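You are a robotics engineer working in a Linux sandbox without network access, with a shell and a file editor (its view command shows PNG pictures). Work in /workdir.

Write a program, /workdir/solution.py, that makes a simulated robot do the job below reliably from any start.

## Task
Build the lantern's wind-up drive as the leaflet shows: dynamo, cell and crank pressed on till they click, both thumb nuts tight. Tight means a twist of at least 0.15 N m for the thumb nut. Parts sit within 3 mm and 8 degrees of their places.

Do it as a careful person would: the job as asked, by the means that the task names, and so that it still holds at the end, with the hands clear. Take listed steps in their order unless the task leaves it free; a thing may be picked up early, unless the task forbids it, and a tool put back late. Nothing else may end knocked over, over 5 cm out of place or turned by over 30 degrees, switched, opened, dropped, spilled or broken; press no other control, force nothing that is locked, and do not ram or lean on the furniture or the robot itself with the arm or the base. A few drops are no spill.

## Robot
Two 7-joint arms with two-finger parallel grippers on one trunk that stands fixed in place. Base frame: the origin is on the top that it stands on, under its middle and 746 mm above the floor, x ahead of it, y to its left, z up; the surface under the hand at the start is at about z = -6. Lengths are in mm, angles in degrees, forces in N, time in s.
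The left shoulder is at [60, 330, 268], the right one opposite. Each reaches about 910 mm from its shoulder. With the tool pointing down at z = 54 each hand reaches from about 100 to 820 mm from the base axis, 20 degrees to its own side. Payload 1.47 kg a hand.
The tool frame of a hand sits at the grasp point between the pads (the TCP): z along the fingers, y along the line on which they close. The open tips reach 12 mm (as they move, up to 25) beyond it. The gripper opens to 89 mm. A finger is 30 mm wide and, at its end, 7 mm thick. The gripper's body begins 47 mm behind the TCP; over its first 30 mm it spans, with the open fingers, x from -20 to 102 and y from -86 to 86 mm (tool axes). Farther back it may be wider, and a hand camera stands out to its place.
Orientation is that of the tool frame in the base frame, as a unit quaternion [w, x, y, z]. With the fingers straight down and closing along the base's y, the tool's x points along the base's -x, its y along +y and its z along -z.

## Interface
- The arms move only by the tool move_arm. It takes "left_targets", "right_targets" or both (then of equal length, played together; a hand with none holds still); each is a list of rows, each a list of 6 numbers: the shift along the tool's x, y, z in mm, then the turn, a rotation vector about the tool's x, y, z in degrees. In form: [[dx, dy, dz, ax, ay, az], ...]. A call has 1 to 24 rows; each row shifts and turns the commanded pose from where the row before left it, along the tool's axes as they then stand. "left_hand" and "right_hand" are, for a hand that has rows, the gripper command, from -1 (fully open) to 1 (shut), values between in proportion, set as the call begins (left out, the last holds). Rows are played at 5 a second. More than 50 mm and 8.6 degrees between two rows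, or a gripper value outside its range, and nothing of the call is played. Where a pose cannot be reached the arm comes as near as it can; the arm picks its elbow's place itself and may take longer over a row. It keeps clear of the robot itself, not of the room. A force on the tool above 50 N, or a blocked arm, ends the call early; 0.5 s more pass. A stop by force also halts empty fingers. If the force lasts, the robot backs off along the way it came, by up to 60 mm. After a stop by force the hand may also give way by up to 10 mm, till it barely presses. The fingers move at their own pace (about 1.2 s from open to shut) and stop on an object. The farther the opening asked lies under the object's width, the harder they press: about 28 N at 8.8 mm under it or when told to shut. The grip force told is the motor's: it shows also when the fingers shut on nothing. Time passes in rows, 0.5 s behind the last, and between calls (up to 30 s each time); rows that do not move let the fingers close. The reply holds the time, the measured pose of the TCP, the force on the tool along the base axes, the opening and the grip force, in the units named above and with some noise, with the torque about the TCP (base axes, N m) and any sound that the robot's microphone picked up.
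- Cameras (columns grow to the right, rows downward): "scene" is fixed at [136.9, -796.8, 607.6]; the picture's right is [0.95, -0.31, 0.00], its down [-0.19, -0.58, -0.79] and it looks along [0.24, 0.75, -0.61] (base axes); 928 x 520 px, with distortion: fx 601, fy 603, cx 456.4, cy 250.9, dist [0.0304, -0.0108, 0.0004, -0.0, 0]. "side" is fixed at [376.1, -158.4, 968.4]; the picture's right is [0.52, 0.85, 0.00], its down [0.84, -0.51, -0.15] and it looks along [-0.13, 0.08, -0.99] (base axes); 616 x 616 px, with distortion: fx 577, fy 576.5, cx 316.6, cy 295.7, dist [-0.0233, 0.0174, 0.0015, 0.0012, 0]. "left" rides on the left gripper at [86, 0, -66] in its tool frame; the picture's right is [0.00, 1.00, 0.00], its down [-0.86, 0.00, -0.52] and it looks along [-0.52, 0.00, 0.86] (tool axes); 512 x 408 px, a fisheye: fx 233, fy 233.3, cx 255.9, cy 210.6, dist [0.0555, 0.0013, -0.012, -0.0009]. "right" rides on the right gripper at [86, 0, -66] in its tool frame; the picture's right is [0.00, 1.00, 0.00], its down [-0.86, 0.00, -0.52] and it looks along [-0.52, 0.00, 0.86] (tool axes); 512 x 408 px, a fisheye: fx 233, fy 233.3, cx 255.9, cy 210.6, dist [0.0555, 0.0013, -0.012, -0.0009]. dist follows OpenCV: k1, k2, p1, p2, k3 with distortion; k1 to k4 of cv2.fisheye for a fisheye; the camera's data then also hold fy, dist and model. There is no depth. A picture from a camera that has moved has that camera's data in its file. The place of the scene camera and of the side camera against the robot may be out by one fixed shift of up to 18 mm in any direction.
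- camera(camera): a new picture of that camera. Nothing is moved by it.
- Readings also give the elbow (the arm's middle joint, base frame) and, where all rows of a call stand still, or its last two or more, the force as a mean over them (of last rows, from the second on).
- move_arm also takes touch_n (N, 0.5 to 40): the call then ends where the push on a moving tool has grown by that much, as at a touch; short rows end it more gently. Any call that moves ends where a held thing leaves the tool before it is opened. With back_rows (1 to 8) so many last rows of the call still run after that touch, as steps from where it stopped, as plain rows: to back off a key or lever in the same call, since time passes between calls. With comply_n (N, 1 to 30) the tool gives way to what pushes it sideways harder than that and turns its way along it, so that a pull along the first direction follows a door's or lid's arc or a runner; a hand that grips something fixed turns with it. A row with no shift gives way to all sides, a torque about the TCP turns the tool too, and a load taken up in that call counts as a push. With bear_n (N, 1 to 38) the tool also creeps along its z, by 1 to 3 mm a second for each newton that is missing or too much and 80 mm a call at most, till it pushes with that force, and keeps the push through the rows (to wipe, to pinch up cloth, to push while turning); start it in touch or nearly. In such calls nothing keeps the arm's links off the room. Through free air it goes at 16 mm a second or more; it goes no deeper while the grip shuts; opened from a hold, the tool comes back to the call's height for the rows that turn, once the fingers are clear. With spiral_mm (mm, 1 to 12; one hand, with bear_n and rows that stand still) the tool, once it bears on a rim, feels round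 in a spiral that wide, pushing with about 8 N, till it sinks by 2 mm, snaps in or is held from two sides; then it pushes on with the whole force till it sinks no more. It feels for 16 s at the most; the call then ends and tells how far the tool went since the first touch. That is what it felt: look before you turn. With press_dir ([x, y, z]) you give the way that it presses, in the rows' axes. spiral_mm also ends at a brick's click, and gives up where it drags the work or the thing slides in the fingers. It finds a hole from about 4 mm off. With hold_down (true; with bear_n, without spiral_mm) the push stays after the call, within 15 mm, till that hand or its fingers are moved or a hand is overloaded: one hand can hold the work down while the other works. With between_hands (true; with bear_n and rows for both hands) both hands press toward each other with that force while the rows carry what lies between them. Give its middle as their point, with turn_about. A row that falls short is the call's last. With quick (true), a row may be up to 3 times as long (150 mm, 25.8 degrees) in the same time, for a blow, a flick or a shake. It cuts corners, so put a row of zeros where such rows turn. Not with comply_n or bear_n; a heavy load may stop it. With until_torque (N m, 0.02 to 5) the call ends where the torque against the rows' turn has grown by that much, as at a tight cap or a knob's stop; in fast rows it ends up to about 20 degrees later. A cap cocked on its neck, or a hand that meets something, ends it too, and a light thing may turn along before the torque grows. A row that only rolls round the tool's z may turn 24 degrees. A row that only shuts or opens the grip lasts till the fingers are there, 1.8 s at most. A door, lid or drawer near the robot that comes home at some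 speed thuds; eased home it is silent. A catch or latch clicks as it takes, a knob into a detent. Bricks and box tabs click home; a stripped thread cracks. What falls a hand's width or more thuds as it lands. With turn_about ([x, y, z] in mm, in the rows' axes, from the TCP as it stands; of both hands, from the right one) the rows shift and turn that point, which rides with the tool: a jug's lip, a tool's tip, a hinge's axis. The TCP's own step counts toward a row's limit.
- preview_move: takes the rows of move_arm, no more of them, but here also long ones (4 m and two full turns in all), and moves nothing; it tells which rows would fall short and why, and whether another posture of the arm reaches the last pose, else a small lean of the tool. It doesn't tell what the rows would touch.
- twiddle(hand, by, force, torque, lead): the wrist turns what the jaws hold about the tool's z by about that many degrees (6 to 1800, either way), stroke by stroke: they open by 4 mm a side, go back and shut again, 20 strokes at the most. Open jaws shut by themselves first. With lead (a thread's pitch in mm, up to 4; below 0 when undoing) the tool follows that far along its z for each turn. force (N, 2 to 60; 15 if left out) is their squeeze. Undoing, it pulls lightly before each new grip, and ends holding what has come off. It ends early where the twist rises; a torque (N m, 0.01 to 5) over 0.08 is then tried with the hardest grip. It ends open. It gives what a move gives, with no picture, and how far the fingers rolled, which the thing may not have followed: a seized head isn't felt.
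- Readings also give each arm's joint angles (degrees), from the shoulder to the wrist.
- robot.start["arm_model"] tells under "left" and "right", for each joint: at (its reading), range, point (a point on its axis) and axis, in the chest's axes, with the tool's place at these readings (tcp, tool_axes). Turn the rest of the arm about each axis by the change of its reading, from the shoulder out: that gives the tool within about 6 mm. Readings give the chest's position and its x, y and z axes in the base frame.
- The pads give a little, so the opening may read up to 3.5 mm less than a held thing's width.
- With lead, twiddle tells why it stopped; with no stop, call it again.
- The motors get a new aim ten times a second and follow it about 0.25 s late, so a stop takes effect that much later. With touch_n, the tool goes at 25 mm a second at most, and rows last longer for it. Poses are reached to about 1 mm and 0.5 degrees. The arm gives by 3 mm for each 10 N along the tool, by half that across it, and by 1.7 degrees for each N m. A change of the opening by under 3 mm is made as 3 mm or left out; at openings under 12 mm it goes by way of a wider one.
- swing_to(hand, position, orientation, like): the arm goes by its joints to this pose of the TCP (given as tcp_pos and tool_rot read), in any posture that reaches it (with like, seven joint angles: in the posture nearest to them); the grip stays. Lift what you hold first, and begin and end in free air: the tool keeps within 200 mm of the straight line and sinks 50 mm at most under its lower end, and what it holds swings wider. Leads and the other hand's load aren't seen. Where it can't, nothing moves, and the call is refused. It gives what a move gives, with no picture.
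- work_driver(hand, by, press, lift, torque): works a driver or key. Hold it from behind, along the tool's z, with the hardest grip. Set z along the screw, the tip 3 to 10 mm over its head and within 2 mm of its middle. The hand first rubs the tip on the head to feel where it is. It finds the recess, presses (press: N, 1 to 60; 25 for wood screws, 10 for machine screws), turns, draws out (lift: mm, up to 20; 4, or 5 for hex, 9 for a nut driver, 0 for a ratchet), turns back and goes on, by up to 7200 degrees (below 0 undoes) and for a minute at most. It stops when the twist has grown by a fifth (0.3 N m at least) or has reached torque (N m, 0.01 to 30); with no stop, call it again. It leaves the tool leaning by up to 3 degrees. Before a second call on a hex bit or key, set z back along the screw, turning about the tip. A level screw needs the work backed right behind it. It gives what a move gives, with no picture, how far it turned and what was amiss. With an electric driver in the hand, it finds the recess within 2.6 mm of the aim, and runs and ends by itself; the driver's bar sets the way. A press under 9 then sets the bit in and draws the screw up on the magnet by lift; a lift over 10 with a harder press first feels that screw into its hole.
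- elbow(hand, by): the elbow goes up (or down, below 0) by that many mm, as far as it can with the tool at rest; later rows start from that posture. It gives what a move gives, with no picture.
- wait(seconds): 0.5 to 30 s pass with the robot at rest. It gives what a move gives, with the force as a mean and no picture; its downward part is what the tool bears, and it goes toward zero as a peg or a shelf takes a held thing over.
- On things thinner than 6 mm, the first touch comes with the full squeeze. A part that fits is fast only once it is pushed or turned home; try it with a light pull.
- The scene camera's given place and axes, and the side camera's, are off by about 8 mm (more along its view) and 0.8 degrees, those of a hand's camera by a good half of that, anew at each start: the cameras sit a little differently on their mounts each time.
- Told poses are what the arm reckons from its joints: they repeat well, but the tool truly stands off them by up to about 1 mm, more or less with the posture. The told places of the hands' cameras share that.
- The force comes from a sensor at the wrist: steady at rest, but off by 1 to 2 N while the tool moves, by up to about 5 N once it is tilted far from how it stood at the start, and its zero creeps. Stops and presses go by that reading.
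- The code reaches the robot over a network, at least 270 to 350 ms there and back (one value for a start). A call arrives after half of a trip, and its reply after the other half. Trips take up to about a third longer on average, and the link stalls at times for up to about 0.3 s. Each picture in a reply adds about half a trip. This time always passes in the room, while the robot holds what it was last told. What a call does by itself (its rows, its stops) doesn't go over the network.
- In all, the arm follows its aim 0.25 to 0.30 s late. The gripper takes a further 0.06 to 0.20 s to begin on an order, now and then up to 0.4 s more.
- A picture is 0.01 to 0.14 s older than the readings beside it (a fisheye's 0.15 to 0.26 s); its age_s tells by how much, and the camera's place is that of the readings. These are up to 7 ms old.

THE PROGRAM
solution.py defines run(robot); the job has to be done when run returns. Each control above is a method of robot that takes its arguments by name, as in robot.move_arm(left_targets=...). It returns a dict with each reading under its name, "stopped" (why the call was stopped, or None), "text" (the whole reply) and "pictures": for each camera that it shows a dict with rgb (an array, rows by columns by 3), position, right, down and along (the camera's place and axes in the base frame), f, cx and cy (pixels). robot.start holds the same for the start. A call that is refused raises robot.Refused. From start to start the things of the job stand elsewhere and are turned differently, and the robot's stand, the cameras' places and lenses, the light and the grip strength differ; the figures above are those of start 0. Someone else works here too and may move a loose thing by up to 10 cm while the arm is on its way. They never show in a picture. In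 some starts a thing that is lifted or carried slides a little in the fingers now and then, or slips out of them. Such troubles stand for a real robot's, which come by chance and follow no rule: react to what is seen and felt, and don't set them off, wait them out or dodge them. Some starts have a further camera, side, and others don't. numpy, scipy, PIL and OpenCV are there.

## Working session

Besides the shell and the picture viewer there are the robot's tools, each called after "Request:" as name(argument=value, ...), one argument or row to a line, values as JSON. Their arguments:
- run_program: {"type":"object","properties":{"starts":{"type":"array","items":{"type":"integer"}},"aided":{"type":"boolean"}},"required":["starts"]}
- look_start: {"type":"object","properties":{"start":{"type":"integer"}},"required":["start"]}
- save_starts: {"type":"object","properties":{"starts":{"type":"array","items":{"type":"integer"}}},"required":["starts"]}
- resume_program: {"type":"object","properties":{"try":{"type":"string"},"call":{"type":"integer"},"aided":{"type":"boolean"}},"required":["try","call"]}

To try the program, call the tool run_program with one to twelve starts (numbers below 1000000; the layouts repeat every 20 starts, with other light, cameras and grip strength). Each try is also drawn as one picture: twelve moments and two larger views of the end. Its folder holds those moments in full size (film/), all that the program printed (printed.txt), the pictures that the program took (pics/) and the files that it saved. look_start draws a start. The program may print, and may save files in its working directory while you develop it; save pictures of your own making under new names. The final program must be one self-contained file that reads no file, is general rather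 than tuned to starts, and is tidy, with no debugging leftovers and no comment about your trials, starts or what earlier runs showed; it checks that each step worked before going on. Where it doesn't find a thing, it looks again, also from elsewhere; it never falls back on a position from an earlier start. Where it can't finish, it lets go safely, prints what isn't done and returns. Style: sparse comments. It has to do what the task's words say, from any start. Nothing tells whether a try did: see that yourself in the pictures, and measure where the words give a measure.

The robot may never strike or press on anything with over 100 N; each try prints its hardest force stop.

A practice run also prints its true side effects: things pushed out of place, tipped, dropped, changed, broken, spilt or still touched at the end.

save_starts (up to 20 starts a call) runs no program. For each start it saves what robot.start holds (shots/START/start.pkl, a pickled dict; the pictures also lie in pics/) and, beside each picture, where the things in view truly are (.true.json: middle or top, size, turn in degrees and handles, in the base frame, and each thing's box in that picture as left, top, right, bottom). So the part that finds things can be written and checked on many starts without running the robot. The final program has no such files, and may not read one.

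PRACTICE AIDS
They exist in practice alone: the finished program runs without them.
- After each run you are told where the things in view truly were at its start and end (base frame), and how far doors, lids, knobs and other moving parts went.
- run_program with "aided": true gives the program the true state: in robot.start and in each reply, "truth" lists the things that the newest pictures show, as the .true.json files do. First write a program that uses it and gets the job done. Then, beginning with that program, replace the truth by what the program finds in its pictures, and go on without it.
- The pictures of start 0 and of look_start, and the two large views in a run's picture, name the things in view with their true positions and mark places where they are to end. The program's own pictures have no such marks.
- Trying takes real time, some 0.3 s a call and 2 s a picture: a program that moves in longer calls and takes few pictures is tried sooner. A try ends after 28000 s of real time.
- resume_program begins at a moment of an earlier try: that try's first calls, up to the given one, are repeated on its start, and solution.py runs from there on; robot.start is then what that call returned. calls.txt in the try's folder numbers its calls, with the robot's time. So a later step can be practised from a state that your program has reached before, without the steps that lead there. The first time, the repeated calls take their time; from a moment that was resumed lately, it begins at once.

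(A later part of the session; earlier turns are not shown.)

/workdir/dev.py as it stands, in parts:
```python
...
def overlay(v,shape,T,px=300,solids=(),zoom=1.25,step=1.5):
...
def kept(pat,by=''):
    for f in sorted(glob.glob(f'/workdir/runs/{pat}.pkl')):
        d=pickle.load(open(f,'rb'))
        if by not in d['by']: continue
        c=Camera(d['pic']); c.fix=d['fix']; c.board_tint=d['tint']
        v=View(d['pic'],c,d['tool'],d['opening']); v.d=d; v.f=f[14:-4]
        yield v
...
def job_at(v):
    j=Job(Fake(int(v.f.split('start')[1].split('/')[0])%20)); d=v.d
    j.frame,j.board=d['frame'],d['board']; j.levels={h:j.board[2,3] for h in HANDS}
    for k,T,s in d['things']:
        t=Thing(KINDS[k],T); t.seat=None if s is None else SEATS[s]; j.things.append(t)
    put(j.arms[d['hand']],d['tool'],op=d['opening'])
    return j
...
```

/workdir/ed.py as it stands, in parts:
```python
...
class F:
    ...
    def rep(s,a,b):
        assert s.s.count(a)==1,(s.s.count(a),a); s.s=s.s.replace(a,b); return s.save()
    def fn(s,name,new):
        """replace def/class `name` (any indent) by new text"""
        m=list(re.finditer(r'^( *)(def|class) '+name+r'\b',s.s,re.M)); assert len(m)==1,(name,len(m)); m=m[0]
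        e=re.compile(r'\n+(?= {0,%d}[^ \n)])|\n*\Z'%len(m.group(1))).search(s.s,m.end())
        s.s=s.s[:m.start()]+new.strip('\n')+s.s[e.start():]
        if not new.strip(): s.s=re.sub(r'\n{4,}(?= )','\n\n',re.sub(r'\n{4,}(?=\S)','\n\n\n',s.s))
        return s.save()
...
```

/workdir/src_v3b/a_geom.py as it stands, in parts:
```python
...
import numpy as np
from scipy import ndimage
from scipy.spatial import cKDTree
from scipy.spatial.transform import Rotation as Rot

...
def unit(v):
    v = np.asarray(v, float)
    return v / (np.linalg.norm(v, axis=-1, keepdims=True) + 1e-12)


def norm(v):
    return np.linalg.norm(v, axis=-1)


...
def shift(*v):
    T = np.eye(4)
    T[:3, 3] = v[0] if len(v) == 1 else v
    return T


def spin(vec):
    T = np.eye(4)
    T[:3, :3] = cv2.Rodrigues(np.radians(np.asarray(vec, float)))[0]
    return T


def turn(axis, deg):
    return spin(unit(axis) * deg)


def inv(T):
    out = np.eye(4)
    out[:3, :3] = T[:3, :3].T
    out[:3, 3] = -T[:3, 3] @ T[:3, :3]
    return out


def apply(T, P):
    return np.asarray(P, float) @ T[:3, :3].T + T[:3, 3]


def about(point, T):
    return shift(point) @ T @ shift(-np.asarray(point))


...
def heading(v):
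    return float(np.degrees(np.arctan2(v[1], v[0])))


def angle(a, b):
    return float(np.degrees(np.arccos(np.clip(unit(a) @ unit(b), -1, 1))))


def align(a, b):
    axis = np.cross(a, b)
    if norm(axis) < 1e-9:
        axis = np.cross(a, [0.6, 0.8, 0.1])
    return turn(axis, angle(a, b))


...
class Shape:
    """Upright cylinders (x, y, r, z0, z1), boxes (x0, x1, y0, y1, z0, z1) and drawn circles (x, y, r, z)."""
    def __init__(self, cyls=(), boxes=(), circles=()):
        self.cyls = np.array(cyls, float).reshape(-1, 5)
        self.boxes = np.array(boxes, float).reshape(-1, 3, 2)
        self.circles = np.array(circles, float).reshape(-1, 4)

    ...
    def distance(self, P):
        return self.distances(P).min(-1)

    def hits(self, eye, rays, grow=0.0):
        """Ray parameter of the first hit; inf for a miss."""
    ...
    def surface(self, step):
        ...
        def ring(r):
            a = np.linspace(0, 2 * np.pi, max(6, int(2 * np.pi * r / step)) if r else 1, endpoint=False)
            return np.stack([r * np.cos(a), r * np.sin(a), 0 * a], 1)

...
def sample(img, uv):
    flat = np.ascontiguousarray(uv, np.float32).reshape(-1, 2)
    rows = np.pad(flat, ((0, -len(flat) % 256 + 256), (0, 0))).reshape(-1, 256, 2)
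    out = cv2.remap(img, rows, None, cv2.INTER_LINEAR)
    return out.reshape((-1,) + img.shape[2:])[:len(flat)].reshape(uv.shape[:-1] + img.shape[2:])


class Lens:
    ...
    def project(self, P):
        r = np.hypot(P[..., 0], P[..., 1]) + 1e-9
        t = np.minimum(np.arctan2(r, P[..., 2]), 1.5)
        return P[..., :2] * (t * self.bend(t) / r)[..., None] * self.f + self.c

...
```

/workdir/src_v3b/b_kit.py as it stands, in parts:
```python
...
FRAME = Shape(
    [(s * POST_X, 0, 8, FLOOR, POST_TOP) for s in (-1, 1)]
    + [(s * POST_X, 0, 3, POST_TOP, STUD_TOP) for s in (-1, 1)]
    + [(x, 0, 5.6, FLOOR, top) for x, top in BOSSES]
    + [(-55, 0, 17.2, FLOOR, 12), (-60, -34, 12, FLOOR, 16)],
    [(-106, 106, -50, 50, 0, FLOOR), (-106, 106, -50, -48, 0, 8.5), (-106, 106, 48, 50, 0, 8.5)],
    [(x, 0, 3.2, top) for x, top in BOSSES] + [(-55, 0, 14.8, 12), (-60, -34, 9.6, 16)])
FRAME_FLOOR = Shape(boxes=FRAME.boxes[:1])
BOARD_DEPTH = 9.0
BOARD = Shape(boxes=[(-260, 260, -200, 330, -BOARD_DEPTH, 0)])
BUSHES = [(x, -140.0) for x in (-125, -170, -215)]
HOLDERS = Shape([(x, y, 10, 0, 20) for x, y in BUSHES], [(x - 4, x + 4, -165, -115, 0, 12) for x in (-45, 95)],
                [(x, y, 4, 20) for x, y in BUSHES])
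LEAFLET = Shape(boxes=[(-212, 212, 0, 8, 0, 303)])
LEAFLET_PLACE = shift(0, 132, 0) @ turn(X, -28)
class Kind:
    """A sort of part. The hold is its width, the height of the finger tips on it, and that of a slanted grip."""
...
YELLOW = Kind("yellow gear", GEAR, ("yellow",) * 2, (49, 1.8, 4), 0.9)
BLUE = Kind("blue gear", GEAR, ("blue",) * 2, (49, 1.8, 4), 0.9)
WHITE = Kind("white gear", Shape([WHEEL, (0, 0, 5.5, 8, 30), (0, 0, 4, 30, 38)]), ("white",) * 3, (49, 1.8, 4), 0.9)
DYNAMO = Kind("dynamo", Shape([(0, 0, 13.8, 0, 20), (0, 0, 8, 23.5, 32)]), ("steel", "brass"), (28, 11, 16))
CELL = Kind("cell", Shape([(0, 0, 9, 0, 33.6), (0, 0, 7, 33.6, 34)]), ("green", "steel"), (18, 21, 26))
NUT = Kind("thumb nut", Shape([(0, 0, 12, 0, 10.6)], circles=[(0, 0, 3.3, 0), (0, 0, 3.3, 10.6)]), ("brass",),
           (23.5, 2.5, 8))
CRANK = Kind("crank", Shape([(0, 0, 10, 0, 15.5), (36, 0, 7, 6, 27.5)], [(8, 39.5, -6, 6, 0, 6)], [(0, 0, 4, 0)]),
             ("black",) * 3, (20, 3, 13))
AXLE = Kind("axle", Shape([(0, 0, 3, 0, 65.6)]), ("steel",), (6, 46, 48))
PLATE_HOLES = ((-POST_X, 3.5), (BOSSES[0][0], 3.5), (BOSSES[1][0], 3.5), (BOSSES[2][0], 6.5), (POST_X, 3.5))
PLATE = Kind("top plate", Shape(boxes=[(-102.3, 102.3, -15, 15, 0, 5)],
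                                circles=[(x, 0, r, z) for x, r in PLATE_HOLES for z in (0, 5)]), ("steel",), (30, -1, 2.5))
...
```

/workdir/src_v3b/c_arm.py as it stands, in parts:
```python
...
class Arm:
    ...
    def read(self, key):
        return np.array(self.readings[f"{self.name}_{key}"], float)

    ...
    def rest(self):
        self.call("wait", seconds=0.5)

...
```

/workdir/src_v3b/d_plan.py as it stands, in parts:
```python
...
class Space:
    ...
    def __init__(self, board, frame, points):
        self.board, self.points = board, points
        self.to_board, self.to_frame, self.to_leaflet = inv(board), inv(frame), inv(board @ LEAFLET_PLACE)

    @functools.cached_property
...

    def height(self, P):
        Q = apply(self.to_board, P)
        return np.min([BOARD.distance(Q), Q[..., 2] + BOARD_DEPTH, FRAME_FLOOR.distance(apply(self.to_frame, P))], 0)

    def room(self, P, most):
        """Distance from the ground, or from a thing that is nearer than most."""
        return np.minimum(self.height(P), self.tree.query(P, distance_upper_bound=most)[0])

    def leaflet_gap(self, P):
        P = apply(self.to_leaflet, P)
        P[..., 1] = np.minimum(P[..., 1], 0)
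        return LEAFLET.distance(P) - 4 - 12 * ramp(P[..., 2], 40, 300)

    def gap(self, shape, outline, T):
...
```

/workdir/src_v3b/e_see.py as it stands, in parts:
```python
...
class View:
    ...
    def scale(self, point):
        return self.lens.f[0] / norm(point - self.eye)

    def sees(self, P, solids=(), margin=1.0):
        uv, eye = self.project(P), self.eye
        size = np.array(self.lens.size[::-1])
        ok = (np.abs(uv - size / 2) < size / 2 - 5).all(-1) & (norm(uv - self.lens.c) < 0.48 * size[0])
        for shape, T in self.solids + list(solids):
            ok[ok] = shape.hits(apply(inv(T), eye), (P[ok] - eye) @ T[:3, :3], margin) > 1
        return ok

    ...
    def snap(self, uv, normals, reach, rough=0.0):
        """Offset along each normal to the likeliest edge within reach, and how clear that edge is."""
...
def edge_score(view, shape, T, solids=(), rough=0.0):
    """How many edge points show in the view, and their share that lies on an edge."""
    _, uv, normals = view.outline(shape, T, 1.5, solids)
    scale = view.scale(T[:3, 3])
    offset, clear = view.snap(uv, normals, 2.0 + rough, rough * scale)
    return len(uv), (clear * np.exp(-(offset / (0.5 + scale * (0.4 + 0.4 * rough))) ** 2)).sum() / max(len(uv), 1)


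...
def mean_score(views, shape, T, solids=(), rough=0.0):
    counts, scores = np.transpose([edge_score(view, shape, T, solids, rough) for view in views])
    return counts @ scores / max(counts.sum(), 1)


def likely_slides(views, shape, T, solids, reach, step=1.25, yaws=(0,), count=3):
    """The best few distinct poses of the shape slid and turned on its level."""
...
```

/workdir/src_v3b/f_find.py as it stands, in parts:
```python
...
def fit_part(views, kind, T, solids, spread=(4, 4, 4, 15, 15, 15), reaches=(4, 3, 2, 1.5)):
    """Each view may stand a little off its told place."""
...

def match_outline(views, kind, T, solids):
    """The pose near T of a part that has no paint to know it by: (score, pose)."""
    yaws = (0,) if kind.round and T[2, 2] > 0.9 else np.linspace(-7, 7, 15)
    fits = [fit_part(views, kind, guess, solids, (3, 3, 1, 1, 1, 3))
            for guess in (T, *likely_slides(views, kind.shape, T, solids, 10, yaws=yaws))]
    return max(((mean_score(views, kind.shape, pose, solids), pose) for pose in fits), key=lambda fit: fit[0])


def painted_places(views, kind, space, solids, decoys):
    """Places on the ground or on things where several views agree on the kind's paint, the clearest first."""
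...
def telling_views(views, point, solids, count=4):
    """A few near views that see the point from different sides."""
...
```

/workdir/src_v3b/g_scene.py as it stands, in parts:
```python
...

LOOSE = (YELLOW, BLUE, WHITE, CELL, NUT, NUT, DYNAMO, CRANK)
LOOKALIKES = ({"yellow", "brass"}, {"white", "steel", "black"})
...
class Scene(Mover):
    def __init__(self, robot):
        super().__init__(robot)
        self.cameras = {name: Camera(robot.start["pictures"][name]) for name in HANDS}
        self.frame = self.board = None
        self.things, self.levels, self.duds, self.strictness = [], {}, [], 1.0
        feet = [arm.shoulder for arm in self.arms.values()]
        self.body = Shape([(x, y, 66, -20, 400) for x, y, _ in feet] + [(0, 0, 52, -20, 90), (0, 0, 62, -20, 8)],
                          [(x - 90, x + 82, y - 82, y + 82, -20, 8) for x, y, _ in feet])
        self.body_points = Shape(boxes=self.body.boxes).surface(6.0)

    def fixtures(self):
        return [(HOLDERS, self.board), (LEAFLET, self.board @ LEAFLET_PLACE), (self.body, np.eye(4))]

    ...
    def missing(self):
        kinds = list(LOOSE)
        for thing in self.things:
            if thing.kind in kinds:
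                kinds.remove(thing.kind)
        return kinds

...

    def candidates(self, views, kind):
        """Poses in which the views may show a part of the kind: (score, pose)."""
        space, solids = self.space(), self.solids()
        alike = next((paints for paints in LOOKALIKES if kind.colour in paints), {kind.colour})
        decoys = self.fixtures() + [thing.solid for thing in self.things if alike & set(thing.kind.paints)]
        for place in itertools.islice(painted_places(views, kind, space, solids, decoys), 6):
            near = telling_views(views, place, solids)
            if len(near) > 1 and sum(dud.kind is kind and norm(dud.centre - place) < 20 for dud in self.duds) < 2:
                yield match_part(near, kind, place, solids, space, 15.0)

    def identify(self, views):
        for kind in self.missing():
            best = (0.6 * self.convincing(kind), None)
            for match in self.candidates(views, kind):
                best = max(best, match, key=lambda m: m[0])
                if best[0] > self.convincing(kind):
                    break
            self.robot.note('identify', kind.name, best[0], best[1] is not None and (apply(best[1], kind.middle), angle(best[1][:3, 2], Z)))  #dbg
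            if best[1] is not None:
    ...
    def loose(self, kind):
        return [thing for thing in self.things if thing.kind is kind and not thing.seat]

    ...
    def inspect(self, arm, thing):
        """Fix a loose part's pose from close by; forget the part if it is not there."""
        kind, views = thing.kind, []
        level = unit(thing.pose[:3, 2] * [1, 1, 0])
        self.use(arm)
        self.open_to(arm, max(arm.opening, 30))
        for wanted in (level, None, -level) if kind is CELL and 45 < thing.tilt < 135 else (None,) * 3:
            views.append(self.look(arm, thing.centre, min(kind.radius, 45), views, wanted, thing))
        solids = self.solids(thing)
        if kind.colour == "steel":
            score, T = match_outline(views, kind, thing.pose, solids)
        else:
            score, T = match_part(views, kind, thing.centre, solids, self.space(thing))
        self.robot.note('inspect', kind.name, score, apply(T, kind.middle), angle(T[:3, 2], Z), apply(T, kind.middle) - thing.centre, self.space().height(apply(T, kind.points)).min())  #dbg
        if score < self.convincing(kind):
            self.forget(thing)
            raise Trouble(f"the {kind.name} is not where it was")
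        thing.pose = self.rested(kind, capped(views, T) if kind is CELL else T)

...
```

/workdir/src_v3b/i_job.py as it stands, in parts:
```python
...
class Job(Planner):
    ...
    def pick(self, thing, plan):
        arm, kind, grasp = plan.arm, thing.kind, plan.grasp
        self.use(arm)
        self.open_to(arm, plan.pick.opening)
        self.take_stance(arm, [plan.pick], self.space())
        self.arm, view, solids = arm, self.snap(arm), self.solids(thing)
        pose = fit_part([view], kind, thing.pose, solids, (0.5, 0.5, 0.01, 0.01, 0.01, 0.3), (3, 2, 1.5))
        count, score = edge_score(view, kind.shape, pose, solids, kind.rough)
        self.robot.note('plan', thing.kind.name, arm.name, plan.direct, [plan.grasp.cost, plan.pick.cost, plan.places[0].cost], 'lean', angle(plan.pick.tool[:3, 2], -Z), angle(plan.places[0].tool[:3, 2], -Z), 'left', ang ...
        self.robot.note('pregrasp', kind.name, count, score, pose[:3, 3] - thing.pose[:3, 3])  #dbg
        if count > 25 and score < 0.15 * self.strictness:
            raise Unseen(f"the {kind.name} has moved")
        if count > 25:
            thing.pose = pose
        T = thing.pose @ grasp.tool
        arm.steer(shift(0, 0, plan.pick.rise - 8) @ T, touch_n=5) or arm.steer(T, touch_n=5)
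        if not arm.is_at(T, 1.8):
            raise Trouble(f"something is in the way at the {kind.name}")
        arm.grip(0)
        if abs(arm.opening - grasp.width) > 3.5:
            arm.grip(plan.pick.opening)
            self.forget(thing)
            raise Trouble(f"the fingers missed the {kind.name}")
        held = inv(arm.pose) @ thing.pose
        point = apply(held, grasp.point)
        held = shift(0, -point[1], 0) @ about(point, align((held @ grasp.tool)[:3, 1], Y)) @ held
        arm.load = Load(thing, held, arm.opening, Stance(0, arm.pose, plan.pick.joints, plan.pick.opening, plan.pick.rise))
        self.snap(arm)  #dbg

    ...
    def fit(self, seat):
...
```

```bash
cd /workdir && cat > /tmp/e.py <<'EOF'
from ed import F
F('a_geom.py').rep("from scipy import ndimage\n","from scipy import ndimage\nfrom scipy.optimize import linprog\n")
f=F('b_kit.py')
f.rep('''FRAME_FLOOR = Shape(boxes=FRAME.boxes[:1])
BOARD_DEPTH = 9.0
BOARD = Shape(boxes=[(-260, 260, -200, 330, -BOARD_DEPTH, 0)])
''','''FRAME_BASE, FRAME_LABEL = Shape(boxes=FRAME.boxes), Shape(boxes=[(8, 82, -42, -30, 0, 13)])
BOARD_ON_TABLE = Shape(boxes=[(-260, 260, -200, 330, -200, 0), (-3000, 3000, -3000, 3000, -600, -9)])
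''')
f=F('d_plan.py')
f.rep('''        self.to_board, self.to_frame, self.to_leaflet = inv(board), inv(frame), inv(board @ LEAFLET_PLACE)
''','''        self.ground = (BOARD_ON_TABLE, inv(board)), (FRAME_BASE, inv(frame))
        self.to_leaflet = inv(board @ LEAFLET_PLACE)
''')
f.fn('height','''
    def height(self, P):
        return np.min([shape.distance(apply(T, P)) for shape, T in self.ground], 0)

    def settled(self, kind, T):
        """The pose in which a part comes to rest when it is lowered onto the ground."""
        P, centre = apply(T, kind.points), apply(T, kind.middle)
        sky = centre + 1e4 * Z
        falls = 1e4 * (np.min([shape.hits(apply(to, sky), (P - sky) @ to[:3, :3].T) for shape, to in self.ground], 0) - 1)
        levers = np.c_[np.ones(len(P)), np.radians(np.cross(P - centre, Z)[:, :2])]
        lift, *tilt = linprog([1, 0, 0], -levers, falls, bounds=[(None, None), (-20, 20), (-20, 20)]).x
        return shift(0, 0, lift) @ about(centre, spin([*tilt, 0])) @ T
''')
f=F('f_find.py')
f.fn('match_outline','''
def match_outline(views, kind, T, solids, space):
    """The pose near T of a bare steel part: (score, pose). Glints blur its height, so resting on the ground counts for it."""
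    def fitted(T, play):
        yaws = (0,) if standing else np.linspace(-7, 7, 15)
        return [fit_part(views, kind, guess, solids, (3, 3, play, play, play, 3))
                for guess in (T, *likely_slides(views, kind.shape, T, solids, 10, yaws=yaws))]

    standing = kind.round and abs(T[2, 2]) > 0.9
    fits = [(0 if standing else 0.15, pose) for pose in fitted(T, 1)]
    if not standing:
        fits += [(0, space.settled(kind, pose)) for pose in fitted(space.settled(kind, T), 0.01)]
    return max(((mean_score(views, kind.shape, pose, solids) - doubt, pose) for doubt, pose in fits), key=lambda fit: fit[0])


def match_edge(views, kind, ends, solids, space):
    """The pose of a long steel part with a side on an edge: (score, pose). What runs on past its ends counts against it."""
    lengthwise = turn(Y, 0 if kind.round else 90) @ shift(-kind.middle)
    line, spare = shift(ends.mean(0)) @ align(Z, ends[1] - ends[0]), kind.radius - norm(ends[1] - ends[0]) / 2
    poses = [line @ turn(Z, roll) @ shift(0, kind.width / 2, slide) @ lengthwise
             for roll, slide in itertools.product(range(0, 360, 45 if kind.round else 12), (0, -spare, spare))]
    score, T = match_outline(views, kind, max(poses, key=lambda T: mean_score(views, kind.shape, T, solids)), solids, space)
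    onward = 25 * (T @ inv(lengthwise))[:3, 2]
    return score - max(mean_score(views, kind.shape, shift(way) @ T, [*solids, (kind.shape, T)]) for way in (onward, -onward)), T


def straight_edges(view, level, solids):
    """The ends of the straight edges that a view shows, thrown onto a level."""
    corner = np.array([*view.eye[:2] - 300, level])
    P = corner + np.stack(np.meshgrid(np.arange(600), np.arange(600), [0]), -1)[:, :, 0]
    found = cv2.createLineSegmentDetector().detect(sample(view.img, view.project(P)).mean(-1).astype(np.uint8))[0]
    edges = corner + np.reshape([] if found is None else found, (-1, 2, 2)) @ [X, Y]
    return [ends for ends in edges if norm(ends[1] - ends[0]) > 25 and view.sees(np.linspace(*ends, 8), solids, 3).sum() > 5]


def shared_edges(views, length, space, solids):
    """Straight edges on the ground or on things that two views agree on, those of about the length first."""
    sights = [(view.eye, *ends - view.eye) for view in views for ends in straight_edges(view, space.board[2, 3] + 12, solids)]
    eyes, rays = np.split(np.reshape(sights, (-1, 3, 3)), [1], 1)
    normals, found = unit(np.cross(rays[:, :1], rays[:, 1:])), []
    for eye, ray, normal in zip(eyes, rays, normals):
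        with np.errstate(all="ignore"):
            mine = eye + ray * (((eyes - eye) * normals).sum(2) / (ray * normals).sum(2))[..., None]
            theirs = eyes + rays * (((eye - eyes) * normal).sum(2) / (rays * normal).sum(2))[..., None]
            doubt = np.minimum(norm(mine - theirs).sum(1), norm(mine - theirs[:, ::-1]).sum(1))
            doubt += np.abs(norm(mine[:, 1] - mine[:, 0]) - length)
        likely = (doubt < 0.7 * length) & (np.abs(normals[:, 0] @ normal[0]) < 0.98)
        found += [edge for edge in zip(doubt[likely], mine[likely]) if -5 < space.room(edge[1], 30).min() < 30]
    while found:
        best = min(found, key=lambda edge: edge[0])[1]
        found = [edge for edge in found if norm(edge[1].mean(0) - best.mean(0)) > 8]
        yield best
''')
f=F('g_scene.py')
f.rep("LOOSE = (YELLOW, BLUE, WHITE, CELL, NUT, NUT, DYNAMO, CRANK)","PARTS = (YELLOW, BLUE, WHITE, CELL, NUT, NUT, DYNAMO, CRANK, PLATE, AXLE, AXLE, AXLE)")
f.rep("kinds = list(LOOSE)","kinds = list(PARTS)")
f.fn('candidates','''
    def candidates(self, views, kind):
        """Poses in which the views may show a part of the kind: (score, pose)."""
        space, solids = self.space(), self.solids()
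        if kind.colour == "steel":
            solids.append((FRAME_LABEL, self.frame))
            clues, match = itertools.islice(shared_edges(views, 2 * kind.radius, space, solids), 15), match_edge
        else:
            alike = next((paints for paints in LOOKALIKES if kind.colour in paints), {kind.colour})
            decoys = self.fixtures() + [thing.solid for thing in self.things if alike & set(thing.kind.paints)]
            clues = itertools.islice(painted_places(views, kind, space, solids, decoys), 6)
            match = functools.partial(match_part, reach=15.0)
        for clue in clues:
            place = clue.reshape(-1, 3).mean(0)
            near = telling_views(views, place, solids)
            if len(near) > 1 and sum(dud.kind is kind and norm(dud.centre - place) < 20 for dud in self.duds) < 2:
                yield match(near, kind, clue, solids, space)
''')
f.rep("match_outline(views, kind, thing.pose, solids)","match_outline(views, kind, thing.pose, solids, self.space(thing))")
EOF
python3 - < /tmp/e.py; grep -n 'BOARD\b\|BOARD_DEPTH\|FRAME_FLOOR\|to_board\|to_frame\|LOOSE' src/*.py *.py | grep -v '^solution' | cut -c1-160
cat > /tmp/s.py <<'EOF'
exec(open('dev.py').read())
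for r,tr in (('012_start10',[303,171,11]),('012_start18',[230,46,5])):
    vs=list(itertools.islice(kept(r+'/k0[23]*','search'),21))
    for a,b in ((0,3),(0,6),(3,12),(12,21)):
        j=job_at(vs[b-1]); t=time.time()
        c=list(j.candidates(vs[a:b],AXLE))
        print(r,a,b,len(c),round(time.time()-t,1))
        for i,(s,T) in enumerate(c):
            if s>0.17: print('   ',i,f'{s:.2f}',apply(inv(j.board)@T,AXLE.middle),apply(T,AXLE.middle)-tr,round(angle(T[:3,2],Z),1))
EOF
python3 - < /tmp/s.py
```

```text
mc.py:7:        c=[t for t in o.things if t.kind in LOOSE and (apply(inv(o.board),t.centre)[1]<-170 or t.tilt>45)]
012_start10 0 3 2 2.9
012_start10 0 6 9 10.8
    0 0.31 [-81.02 -76.1    7.02] [-0.73 -1.73 -1.34] 97.8
    1 0.32 [-81.23 -75.97   7.  ] [-0.62 -1.51 -1.36] 97.8
    4 0.31 [-193.92 -359.38    5.6 ] [-293.74   82.74   -2.76] 93.8
    8 0.34 [-81.12 -75.33   7.09] [ 0.03 -1.56 -1.27] 82.3
012_start10 3 12 10 12.7
    0 0.39 [-80.46 -74.89   7.02] [ 0.53 -2.17 -1.34] 97.8
    1 0.25 [-80.75 -75.4    7.11] [-0.   -1.93 -1.25] 82.3
    2 0.27 [-80.82 -74.61   7.06] [ 0.78 -1.79 -1.3 ] 82.2
    3 0.38 [-80.84 -75.45   7.03] [-0.06 -1.84 -1.33] 97.7
    4 0.48 [-194.25 -360.95    4.9 ] [-295.33   82.92   -3.46] 92.6
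012_start10 12 21 14 18.4
    1 0.27 [-80.78 -74.75   7.06] [ 0.64 -1.84 -1.2 ] 82.2
    7 0.27 [-80.54 -75.56   7.02] [-0.14 -2.16 -1.23] 97.7
    11 0.27 [-80.54 -75.46   7.03] [-0.04 -2.15 -1.23] 97.7
012_start18 0 3 14 12.4
    0 0.41 [-129.1   -81.92    2.6 ] [-0.42  0.99 -0.16] 90.0
    1 0.42 [-129.16  -81.02    2.6 ] [ 0.46  1.16 -0.16] 90.0
    3 0.42 [-129.21  -80.97    2.6 ] [ 0.51  1.21 -0.16] 90.0
    12 0.42 [-129.21  -81.2     2.61] [ 0.28  1.19 -0.15] 90.0
    13 0.42 [-129.18  -81.23    2.61] [ 0.26  1.15 -0.14] 90.0
012_start18 0 6 15 18.7
    0 0.48 [-127.57  -80.15    2.6 ] [ 1.51 -0.32 -0.16] 90.0
    1 0.49 [-127.76  -79.96    2.6 ] [ 1.68 -0.11 -0.16] 90.0
    2 0.49 [-127.81  -79.91    2.6 ] [ 1.73 -0.05 -0.16] 90.0
    8 0.49 [-127.79  -79.9     2.6 ] [ 1.74 -0.08 -0.16] 90.0
    9 0.49 [-127.76  -79.91    2.6 ] [ 1.73 -0.1  -0.16] 90.0
    14 0.48 [-127.58  -80.21    2.61] [ 1.46 -0.32 -0.15] 90.0
012_start18 3 12 13 18.0
    0 0.57 [-127.16  -80.28    2.6 ] [ 1.44 -0.75  0.14] 90.0
    1 0.57 [-126.95  -80.55    2.6 ] [ 1.19 -0.99  0.14] 90.0
    2 0.51 [-126.33  -81.51    2.62] [ 0.31 -1.71  0.16] 90.0
    4 0.57 [-127.42  -79.95    2.6 ] [ 1.73 -0.44  0.14] 90.0
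    7 0.64 [-126.22  -81.59    2.6 ] [ 0.24 -1.83  0.14] 90.0
012_start18 12 21 14 19.2
    1 0.51 [-127.8   -79.61    2.6 ] [ 2.03 -0.03  0.14] 90.0
    2 0.51 [-127.59  -79.85    2.6 ] [ 1.81 -0.26  0.14] 90.0
    3 0.50 [-127.33  -79.99    2.6 ] [ 1.7  -0.54  0.14] 90.0
    4 0.50 [-127.69  -79.53    2.6 ] [ 2.11 -0.13  0.14] 90.0
    8 0.51 [-127.82  -79.6     2.6 ] [ 2.04 -0.    0.14] 90.0
    13 0.25 [ 257.93 -165.67    2.6 ] [ -38.33 -393.17    0.14] 90.0
```

```bash
cd /workdir && cat > /tmp/e.py <<'EOF'
from ed import F
F('a_geom.py').rep("max(6, int(2 * np.pi * r / step)) if r else 1","max(10, int(2 * np.pi * r / step)) if r else 1")
f=F('f_find.py')
f.fn('match_outline','''
def match_outline(views, kind, T, solids, space):
    """The pose near T of a bare steel part: (score, pose)."""
    def best_fit(T, play, rest=lambda kind, T: T):
        guesses = T, *likely_slides(views, kind.shape, T, solids, 10, yaws=(0,) if standing else np.linspace(-7, 7, 15))
        fits = [rest(kind, fit_part(views, kind, guess, solids, (3, 3, play, play, play, 3))) for guess in guesses]
        return max(((mean_score(views, kind.shape, pose, solids), pose) for pose in fits), key=lambda fit: fit[0])

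    standing = kind.round and abs(T[2, 2]) > 0.9
    free = best_fit(T, 1)
    if standing:
        return free
    # Glints and shadows blur the height, so a pose that rests on the ground is preferred.
    lying = best_fit(space.settled(kind, T), 0.01, space.settled)
    score, T = lying if lying[0] > free[0] - 0.15 else free
    # An edge that runs on past the part's ends belongs to something else.
    onward = 25 * T[:3, 2 if kind.round else 0]
    return score - max(mean_score(views, kind.shape, shift(way) @ T, [*solids, (kind.shape, T)]) for way in (onward, -onward)), T
''')
f.fn('match_edge','''
def match_edge(views, kind, ends, solids, space):
    """The pose of a steel part that has a long side on an edge: (score, pose)."""
    lengthwise = turn(Y, 0 if kind.round else 90) @ shift(-kind.middle)
    line, spare = shift(ends.mean(0)) @ align(Z, ends[1] - ends[0]), kind.radius - norm(ends[1] - ends[0]) / 2
    poses = [line @ turn(Z, roll) @ shift(0, kind.width / 2, slide) @ lengthwise
             for roll, slide in itertools.product(range(0, 360, 45 if kind.round else 12), (0, -spare, spare))]
    return match_outline(views, kind, max(poses, key=lambda T: mean_score(views, kind.shape, T, solids)), solids, space)
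''')
F('g_scene.py').rep("y + 82, -20, 8)","y + 82, -20, 14)")
EOF
python3 - < /tmp/e.py; sed -i 's/t.kind in LOOSE/t.kind in PARTS[:8]/' mc.py
cat > /tmp/s.py <<'EOF'
exec(open('dev.py').read())
vs=[v for n in (220,224,228) for v in kept(f'012_start10/k0{n}')]
j=job_at(vs[0]); ims=[]
for s,T in itertools.islice(j.candidates(vs,AXLE),4): print(s,apply(T,AXLE.middle)-[303,171,11],angle(T[:3,2],Z))
s,T=next(j.candidates(vs,AXLE)); ims+=[overlay(v,AXLE.shape,T,400,j.solids()) for v in vs]
cv2.imwrite('/tmp/a.png',np.hstack(ims)[...,::-1])
for r in sorted(glob.glob('runs/012_*')):
    r=r[5:]
    for m in re.finditer(r'## @(\d+) inspect top plate (.*)',open(f'runs/{r}/log.txt').read()):
        n=int(m[1]); fs=[f for f in sorted(glob.glob(f'runs/{r}/k*.pkl')) if int(f[-8:-4])<=n][-3:]
        vs=[next(kept(f[5:-4])) for f in fs]; j=job_at(vs[-1]); t=j.loose(PLATE)[0]
        s,T=match_outline(vs,PLATE,t.pose,j.solids(t),j.space(t)); j.things.remove(t); t0=time.time()
        c=[(round(s,2),round(norm(apply(P,PLATE.middle)-t.centre),1),round(angle(P[:3,2],Z),1)) for s,P in itertools.islice(j.candidates(vs,PLATE),3)]
        print(r,m[2][:32],'|',round(s,2),apply(T,PLATE.middle),np.array(c).tolist(),round(time.time()-t0))
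EOF
python3 - < /tmp/s.py
```

```text
0.2386051900950225 [-0.48  1.62 -0.89] 98.19526321280063
0.2728951390634563 [-2.53  5.51 -1.11] 97.80226163115913
0.20456650409615781 [-1.89  2.82 -1.05] 82.19790243640676
0.11634917271677217 [58.56 29.5  -2.43] 91.7445921961922
012_start11 0.57 [221.31,-21.25,16.77] 1.12  | 0.5 [221.31 -21.25  16.77] [[0.02, 29.1, 0.0], [0.38, 0.8, 1.4], [0.32, 4.5, 29.2]] 9
012_start12 0.73 [225.32,-76.74,17.64] 0.53  | 0.67 [225.32 -76.74  17.64] [[0.48, 1.4, 7.2], [0.66, 1.2, 0.4], [0.62, 1.2, 3.3]] 9
012_start15 0.50 [200.67,-38.51,20.49] 0.78  | 0.44 [200.67 -38.51  20.49] [[-0.0, 124.3, 158.3], [0.37, 3.0, 8.6], [0.1, 189.6, 162.5]] 8
012_start16 0.76 [239.64,4.88,14.05] 0.64 [0 | 0.65 [239.64   4.88  14.05] [[0.01, 86.6, 162.8], [0.48, 1.2, 4.3], [0.62, 1.1, 3.0]] 9
012_start17 0.54 [202.60,-20.73,18.99] 0.64  | 0.5 [202.6  -20.73  18.99] [[0.4, 0.4, 2.3], [0.4, 0.4, 2.2], [0.08, 28.7, 0.0]] 9
012_start19 0.66 [255.63,-117.65,24.01] 0.85 | 0.53 [ 255.63 -117.65   24.01] [[-0.01, 144.2, 21.5], [0.15, 170.7, 180.0], [0.04, 168.8, 21.5]] 7
012_start6 0.68 [269.25,-73.48,23.25] 0.77  | 0.59 [269.25 -73.48  23.25] [[0.08, 183.3, 158.5], [0.08, 179.0, 158.5], [0.41, 99.3, 125.8]] 6
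012_start7 0.69 [226.34,-132.84,19.64] 0.95 | 0.58 [ 226.34 -132.84   19.64] [[0.11, 196.1, 26.7], [0.03, 169.4, 26.6], [0.1, 188.4, 14.3]] 7
012_start8 0.73 [257.23,0.17,16.13] 0.37 [0 | 0.69 [257.23   0.17  16.13] [[0.18, 167.9, 0.0], [0.13, 169.1, 162.7], [0.08, 12.6, 0.0]] 8
012_start9 0.63 [234.63,-100.58,16.83] 1.19 | 0.54 [ 234.63 -100.58   16.83] [[0.1, 131.9, 22.8], [0.4, 2.9, 8.6], [0.4, 2.9, 8.6]] 9
```

View /tmp/a.png

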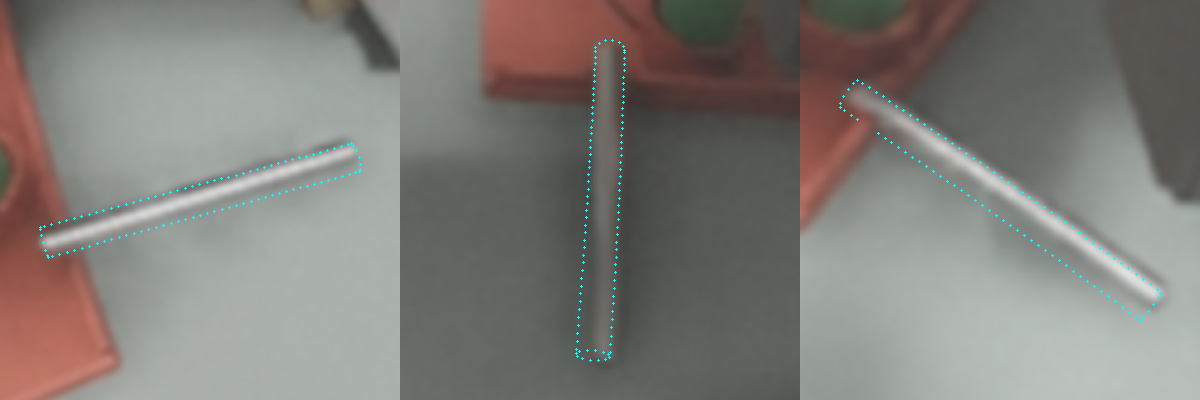

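```bash
cd /workdir && cat > /tmp/s.py <<'EOF'
exec(open('dev.py').read())
ims=[]
for r,tr in (('012_start10',[303,171,11]),('012_start18',[230,46,5])):
    vs=[v for v in kept(r+'/k0[23]*') if v.d['n']>(210 if '10' in r[-2:] else 245) and v.d['hand']=='left' and not v.d['load']]
    j=job_at(vs[-1]); so=j.solids()
    s,T=next(j.candidates([v for v in vs if 'search' in v.d['by']][:6],AXLE))
    vs=[v for v in vs if v.sees(apply(T,np.outer([0,30,65],Z)),so).all() and v.scale(T[:3,3])>0.7]
    print(r,len(vs),[round(v.scale(T[:3,3]),1) for v in vs])
    for rad,rough in itertools.product((1.5,1.8,2.1,2.4,3),(0,0.6)):
        K=Kind('a',Shape([(0,0,rad,0,65.6)]),('steel',),(6,46,48),rough)
        P=fit_part(vs,K,shift((np.array(tr)-apply(T,AXLE.middle))*[1,1,0])@T,so,(3,3,.01,.01,.01,3))
        sc=np.array([(v.scale(T[:3,3]),edge_score(v,K.shape,P,so,rough)[1]) for v in vs])
        print('  ',rad,rough,apply(P,K.middle)-tr,round(heading(P[:3,2]),1),'near',sc[sc[:,0]>1.1,1],'far %.2f'%sc[sc[:,0]<=1.1,1].mean())
        if rad==1.8 and not rough: ims+=[overlay(v,AXLE.shape,P,300,so) for v in sorted(vs,key=lambda v:-v.scale(T[:3,3]))[:6]]
cv2.imwrite('/tmp/a.png',np.vstack([np.hstack(ims[:6]),np.hstack(ims[6:])])[...,::-1])
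EOF
python3 - < /tmp/s.py
```

```text
012_start10 15 [np.float64(1.4), np.float64(1.2), np.float64(1.1), np.float64(1.1), np.float64(1.2), np.float64(1.1), np.float64(0.8), np.float64(0.8), np.float64(0.8), np.float64(0.8), np.float64(0.9), np.float64(0.8), np.float64(1.0), np.float64(1.0), np.float64(0.8)]
   1.5 0 [-0.66  0.45 -0.88] -178.1 near [0.58 0.37 0.39 0.48] far 0.45
   1.5 0.6 [-0.62  0.61 -0.88] -177.6 near [0.77 0.54 0.44 0.59] far 0.53
   1.8 0 [-0.74  0.48 -0.88] -178.9 near [0.43 0.36 0.47 0.46] far 0.43
   1.8 0.6 [-0.65  0.51 -0.88] -178.3 near [0.57 0.48 0.51 0.55] far 0.51
   2.1 0 [-0.77  0.62 -0.88] -179.2 near [0.35 0.32 0.5  0.48] far 0.41
   2.1 0.6 [-0.82  0.72 -0.88] -179.2 near [0.43 0.46 0.52 0.55] far 0.48
   2.4 0 [-0.88  0.92 -0.88] -179.2 near [0.31 0.38 0.49 0.5 ] far 0.38
   2.4 0.6 [-0.87  1.04 -0.88] -179.4 near [0.39 0.5  0.51 0.55] far 0.46
   3 0 [-1.02  0.27 -0.88] -175.2 near [0.32 0.35 0.31 0.25] far 0.32
   3 0.6 [-1.16  0.83 -0.88] -176.5 near [0.38 0.29 0.38 0.36] far 0.36
012_start18 11 [np.float64(1.4), np.float64(1.1), np.float64(1.0), np.float64(1.5), np.float64(0.8), np.float64(0.7), np.float64(0.8), np.float64(0.7), np.float64(0.9), np.float64(0.8), np.float64(0.9)]
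   1.5 0 [-0.07  1.43  0.09] -134.4 near [0.45 0.66] far 0.58
   1.5 0.6 [-0.63  0.74  0.1 ] -134.5 near [0.66 0.75] far 0.69
   1.8 0 [0.24 1.33 0.09] -134.5 near [0.29 0.56] far 0.47
   1.8 0.6 [-0.6   0.67  0.09] -134.3 near [0.49 0.64] far 0.61
   2.1 0 [0.7  0.02 0.09] -134.8 near [0.54 0.54] far 0.50
   2.1 0.6 [0.42 0.08 0.09] -134.9 near [0.57 0.68] far 0.53
   2.4 0 [0.58 0.01 0.1 ] -134.7 near [0.46 0.67] far 0.52
   2.4 0.6 [ 0.46 -0.1   0.1 ] -134.8 near [0.52 0.72] far 0.57
   3 0 [ 0.64 -0.04  0.09] -134.5 near [0.27 0.55] far 0.43
   3 0.6 [ 0.56 -0.34  0.09] -134.6 near [0.39 0.55] far 0.54
```

View /tmp/a.png

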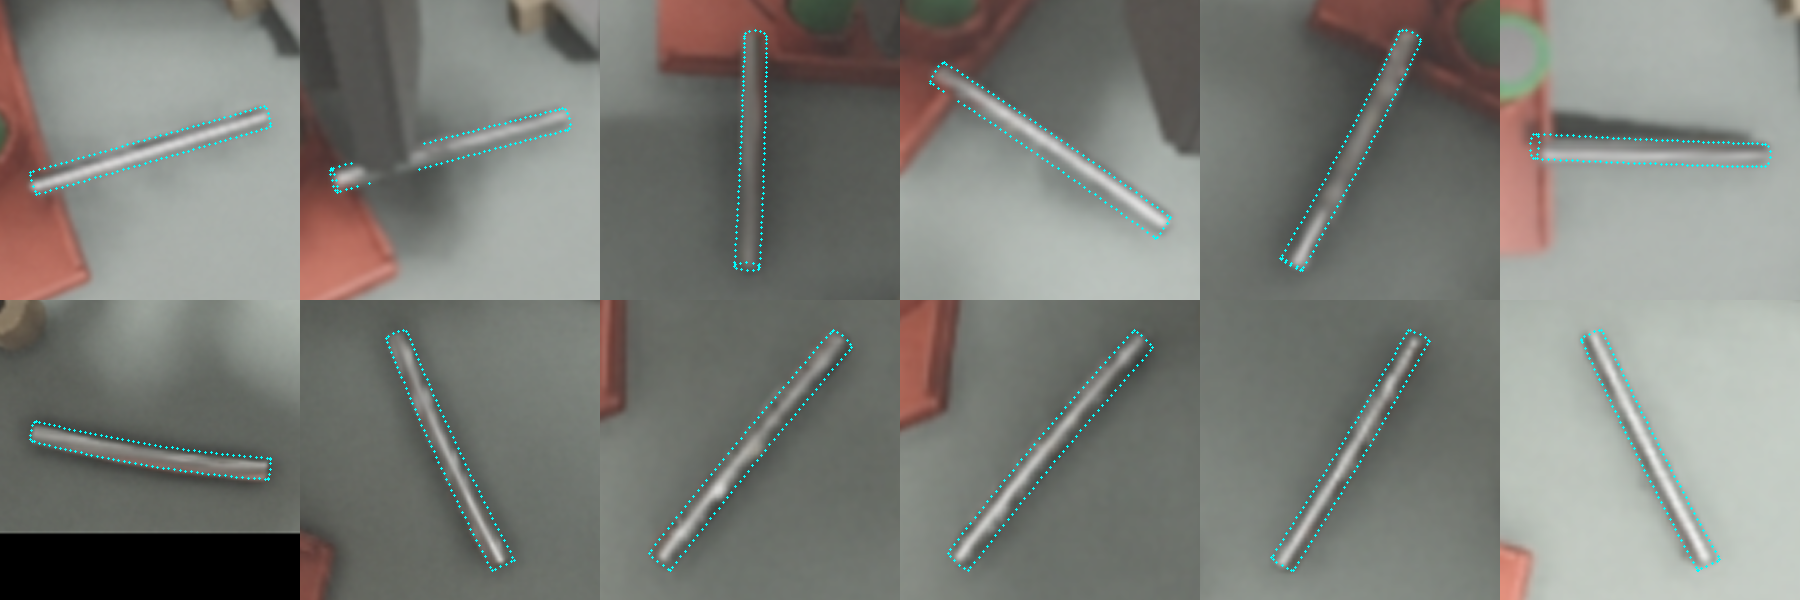

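```bash
cd /workdir && cat > /tmp/e.py <<'EOF'
from ed import F
f=F('b_kit.py')
f.rep('''BOARD_ON_TABLE = Shape(boxes=[(-260, 260, -200, 330, -200, 0), (-3000, 3000, -3000, 3000, -600, -9)])
''','')
f.rep('''LEAFLET = Shape(''','''GROUND = Shape(boxes=[(-260, 260, -200, 330, -200, 0), (-3000, 3000, -3000, 3000, -600, -9), *HOLDERS.boxes])
LEAFLET = Shape(''')
f.rep('''PLATE_HOLES =''','''AXLE_GLINT = Kind("axle", Shape([(0, 0, 1.8, 0, 65.6)]), ("steel",), (6, 46, 48), 0.6)
PLATE_HOLES =''')
F('a_geom.py').rep("self.boxes = np.array(boxes, float).reshape(-1, 3, 2)","self.boxes = np.array([np.ravel(box) for box in boxes], float).reshape(-1, 3, 2)")
F('d_plan.py').rep("BOARD_ON_TABLE","GROUND")
f=F('f_find.py')
f.rep('''def match_outline(''','''def look_of(kind, T):
    """Of a lying axle it is mostly the glint that shows."""
    return AXLE_GLINT if kind is AXLE and abs(T[2, 2]) < 0.9 else kind


def match_outline(''')
f.fn('match_outline','''
def match_outline(views, kind, T, solids, space):
    """The pose near T of a bare steel part: (score, pose)."""
    def best_fit(T, play, rest=lambda kind, T: T):
        guesses = T, *likely_slides(views, look.shape, T, solids, 10, yaws=(0,) if look is AXLE else np.linspace(-7, 7, 15))
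        fits = [rest(kind, fit_part(views, look, guess, solids, (3, 3, play, play, play, 3))) for guess in guesses]
        return max(((mean_score(views, look.shape, pose, solids, look.rough), pose) for pose in fits), key=lambda f: f[0])

    look = look_of(kind, T)
    if look is AXLE:
        return best_fit(T, 1)
    # Shadows blur the height, so a pose on the ground is preferred; edges that run on past the ends are not the part's.
    free, lying = best_fit(T, 4), best_fit(space.settled(kind, T), 0.01, space.settled)
    score, T = lying if lying[0] > free[0] - 0.15 else free
    onward = [shift(way * T[:3, 2 if kind.round else 0]) @ T for way in (-25, 25)]
    return score - max(mean_score(views, look.shape, pose, [*solids, (kind.shape, T)], look.rough) for pose in onward), T
''')
f.fn('match_edge','''
def match_edge(views, kind, ends, solids, space):
    """The pose of a steel part that has a long side on an edge: (score, pose)."""
    lengthwise = turn(Y, 0 if kind.round else 90) @ shift(-kind.middle)
    line, spare = shift(ends.mean(0)) @ align(Z, ends[1] - ends[0]), kind.radius - norm(ends[1] - ends[0]) / 2
    poses = [line @ turn(Z, roll) @ shift(0, kind.width / 2 - 1, slide) @ lengthwise
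             for roll, slide in itertools.product(range(0, 360, 45 if kind.round else 12), (0, -spare, spare))]
    best = max(poses, key=lambda T: mean_score(views, look_of(kind, T).shape, T, solids, 0.6))
    return match_outline(views, kind, best, solids, space)
''')
f=F('i_job.py')
f.rep('''        self.arm, view, solids = arm, self.snap(arm), self.solids(thing)
        pose = fit_part([view], kind, thing.pose, solids, (0.5, 0.5, 0.01, 0.01, 0.01, 0.3), (3, 2, 1.5))
        count, score = edge_score(view, kind.shape, pose, solids, kind.rough)
''','''        self.arm, view, solids, look = arm, self.snap(arm), self.solids(thing), look_of(kind, thing.pose)
        pose = fit_part([view], look, thing.pose, solids, (0.5, 0.5, 0.01, 0.01, 0.01, 0.3), (3, 2, 1.5))
        count, score = edge_score(view, look.shape, pose, solids, look.rough)
''')
EOF
python3 - < /tmp/e.py
cat > /tmp/s.py <<'EOF'
exec(open('dev.py').read())
vs=[v for n in (220,224,228) for v in kept(f'012_start10/k0{n}')]
j=job_at(vs[0]); ims=[]
for s,T in itertools.islice(j.candidates(vs,AXLE),4): print(s,apply(T,AXLE.middle)-[303,171,11],angle(T[:3,2],Z))
for r in sorted(glob.glob('runs/012_*')):
    r=r[5:]
    for m in re.finditer(r'## @(\d+) inspect top plate (.*)',open(f'runs/{r}/log.txt').read()):
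        n=int(m[1]); fs=[f for f in sorted(glob.glob(f'runs/{r}/k*.pkl')) if int(f[-8:-4])<=n][-3:]
        vs=[next(kept(f[5:-4])) for f in fs]; j=job_at(vs[-1]); t=j.loose(PLATE)[0]
        s,T=match_outline(vs,PLATE,t.pose,j.solids(t),j.space(t)); t0=time.time()
        vs=list(kept(r+'/k00*','look_survey')); j=job_at(next(kept(r+'/k0*','inspect')));j.things.remove(j.loose(PLATE)[0])
        c=[(round(s,2),round(norm(apply(P,PLATE.middle)-t.centre),1),round(angle(P[:3,2],Z),1)) for s,P in itertools.islice(j.candidates(vs,PLATE),5)]
        print(r,m[2][:32],'|',round(s,2),apply(T,PLATE.middle),round(angle(T[:3,2],Z),1),np.array(c).tolist(),round(time.time()-t0))
EOF
python3 - < /tmp/s.py
```

```text
0.37717292533861235 [-2.75  1.05 -1.11] 97.80230064285385
0.3917672889254751 [-0.55  1.09 -0.89] 98.19434095693853
0.3963214248450595 [-0.05  1.16 -0.83] 81.80557925582046
0.030649746462742544 [59.08 29.97 -4.55] 91.32949587661417
012_start11 0.57 [221.31,-21.25,16.77] 1.12  | 0.49 [221.4  -21.1   16.44] 0.0 [[0.58, 182.4, 45.3], [0.22, 1.8, 0.0], [0.79, 107.6, 159.0], [0.69, 178.9, 162.0], [0.64, 179.5, 162.0]] 20
012_start12 0.73 [225.32,-76.74,17.64] 0.53  | 0.66 [225.34 -76.69  17.34] 0.0 [[0.41, 0.3, 0.0], [0.68, 177.0, 165.0], [0.62, 180.0, 154.1], [0.69, 107.9, 162.4], [0.42, 0.3, 0.0]] 20
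012_start15 0.50 [200.67,-38.51,20.49] 0.78  | 0.43 [200.72 -38.38  19.84] 0.0 [[0.38, 110.7, 166.2], [0.54, 189.1, 72.2], [0.48, 181.9, 141.8], [0.33, 1.0, 0.0], [0.54, 189.1, 72.5]] 23
012_start16 0.76 [239.64,4.88,14.05] 0.64 [0 | 0.62 [239.66   4.96  13.64] 0.0 [[0.38, 0.9, 0.0], [0.52, 1.4, 3.4], [0.6, 179.5, 151.6], [0.54, 0.4, 0.0], [0.24, 255.9, 162.7]] 23
012_start17 0.54 [202.60,-20.73,18.99] 0.64  | 0.5 [202.66 -20.71  18.44] 0.0 [[0.28, 181.2, 122.0], [0.4, 0.7, 0.0], [0.4, 178.3, 160.1], [0.46, 0.7, 0.0], [0.21, 19.0, 64.0]] 21
012_start19 0.66 [255.63,-117.65,24.01] 0.85 | 0.53 [ 255.7  -117.67   23.54] 0.0 [[0.7, 177.4, 18.1], [0.4, 179.4, 151.6], [0.53, 0.2, 0.0], [0.49, 0.3, 0.0], [0.28, 106.2, 174.7]] 21
012_start6 0.68 [269.25,-73.48,23.25] 0.77  | 0.59 [269.27 -73.46  23.14] 0.0 [[0.21, 177.1, 180.0], [0.53, 178.8, 26.8], [0.54, 179.3, 149.5], [0.42, 0.4, 0.0], [0.4, 179.2, 174.4]] 22
012_start7 0.69 [226.34,-132.84,19.64] 0.95 | 0.58 [ 226.31 -132.89   19.34] 0.0 [[0.65, 180.7, 21.5], [0.32, 0.8, 0.0], [0.36, 180.9, 175.0], [0.22, 179.0, 175.2], [0.02, 224.4, 46.3]] 23
012_start8 0.73 [257.23,0.17,16.13] 0.37 [0 | 0.61 [257.27   0.29  15.34] 0.0 [[0.58, 177.9, 172.5], [0.3, 208.4, 13.0], [0.43, 1.1, 0.0], [0.48, 182.9, 46.0], [0.42, 2.8, 1.9]] 24
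012_start9 0.63 [234.63,-100.58,16.83] 1.19 | 0.52 [ 234.69 -100.59   16.24] 0.0 [[0.64, 189.5, 78.0], [0.38, 1.4, 0.0], [0.44, 179.5, 155.7], [0.33, 1.0, 0.0], [0.38, 1.3, 0.0]] 24
```

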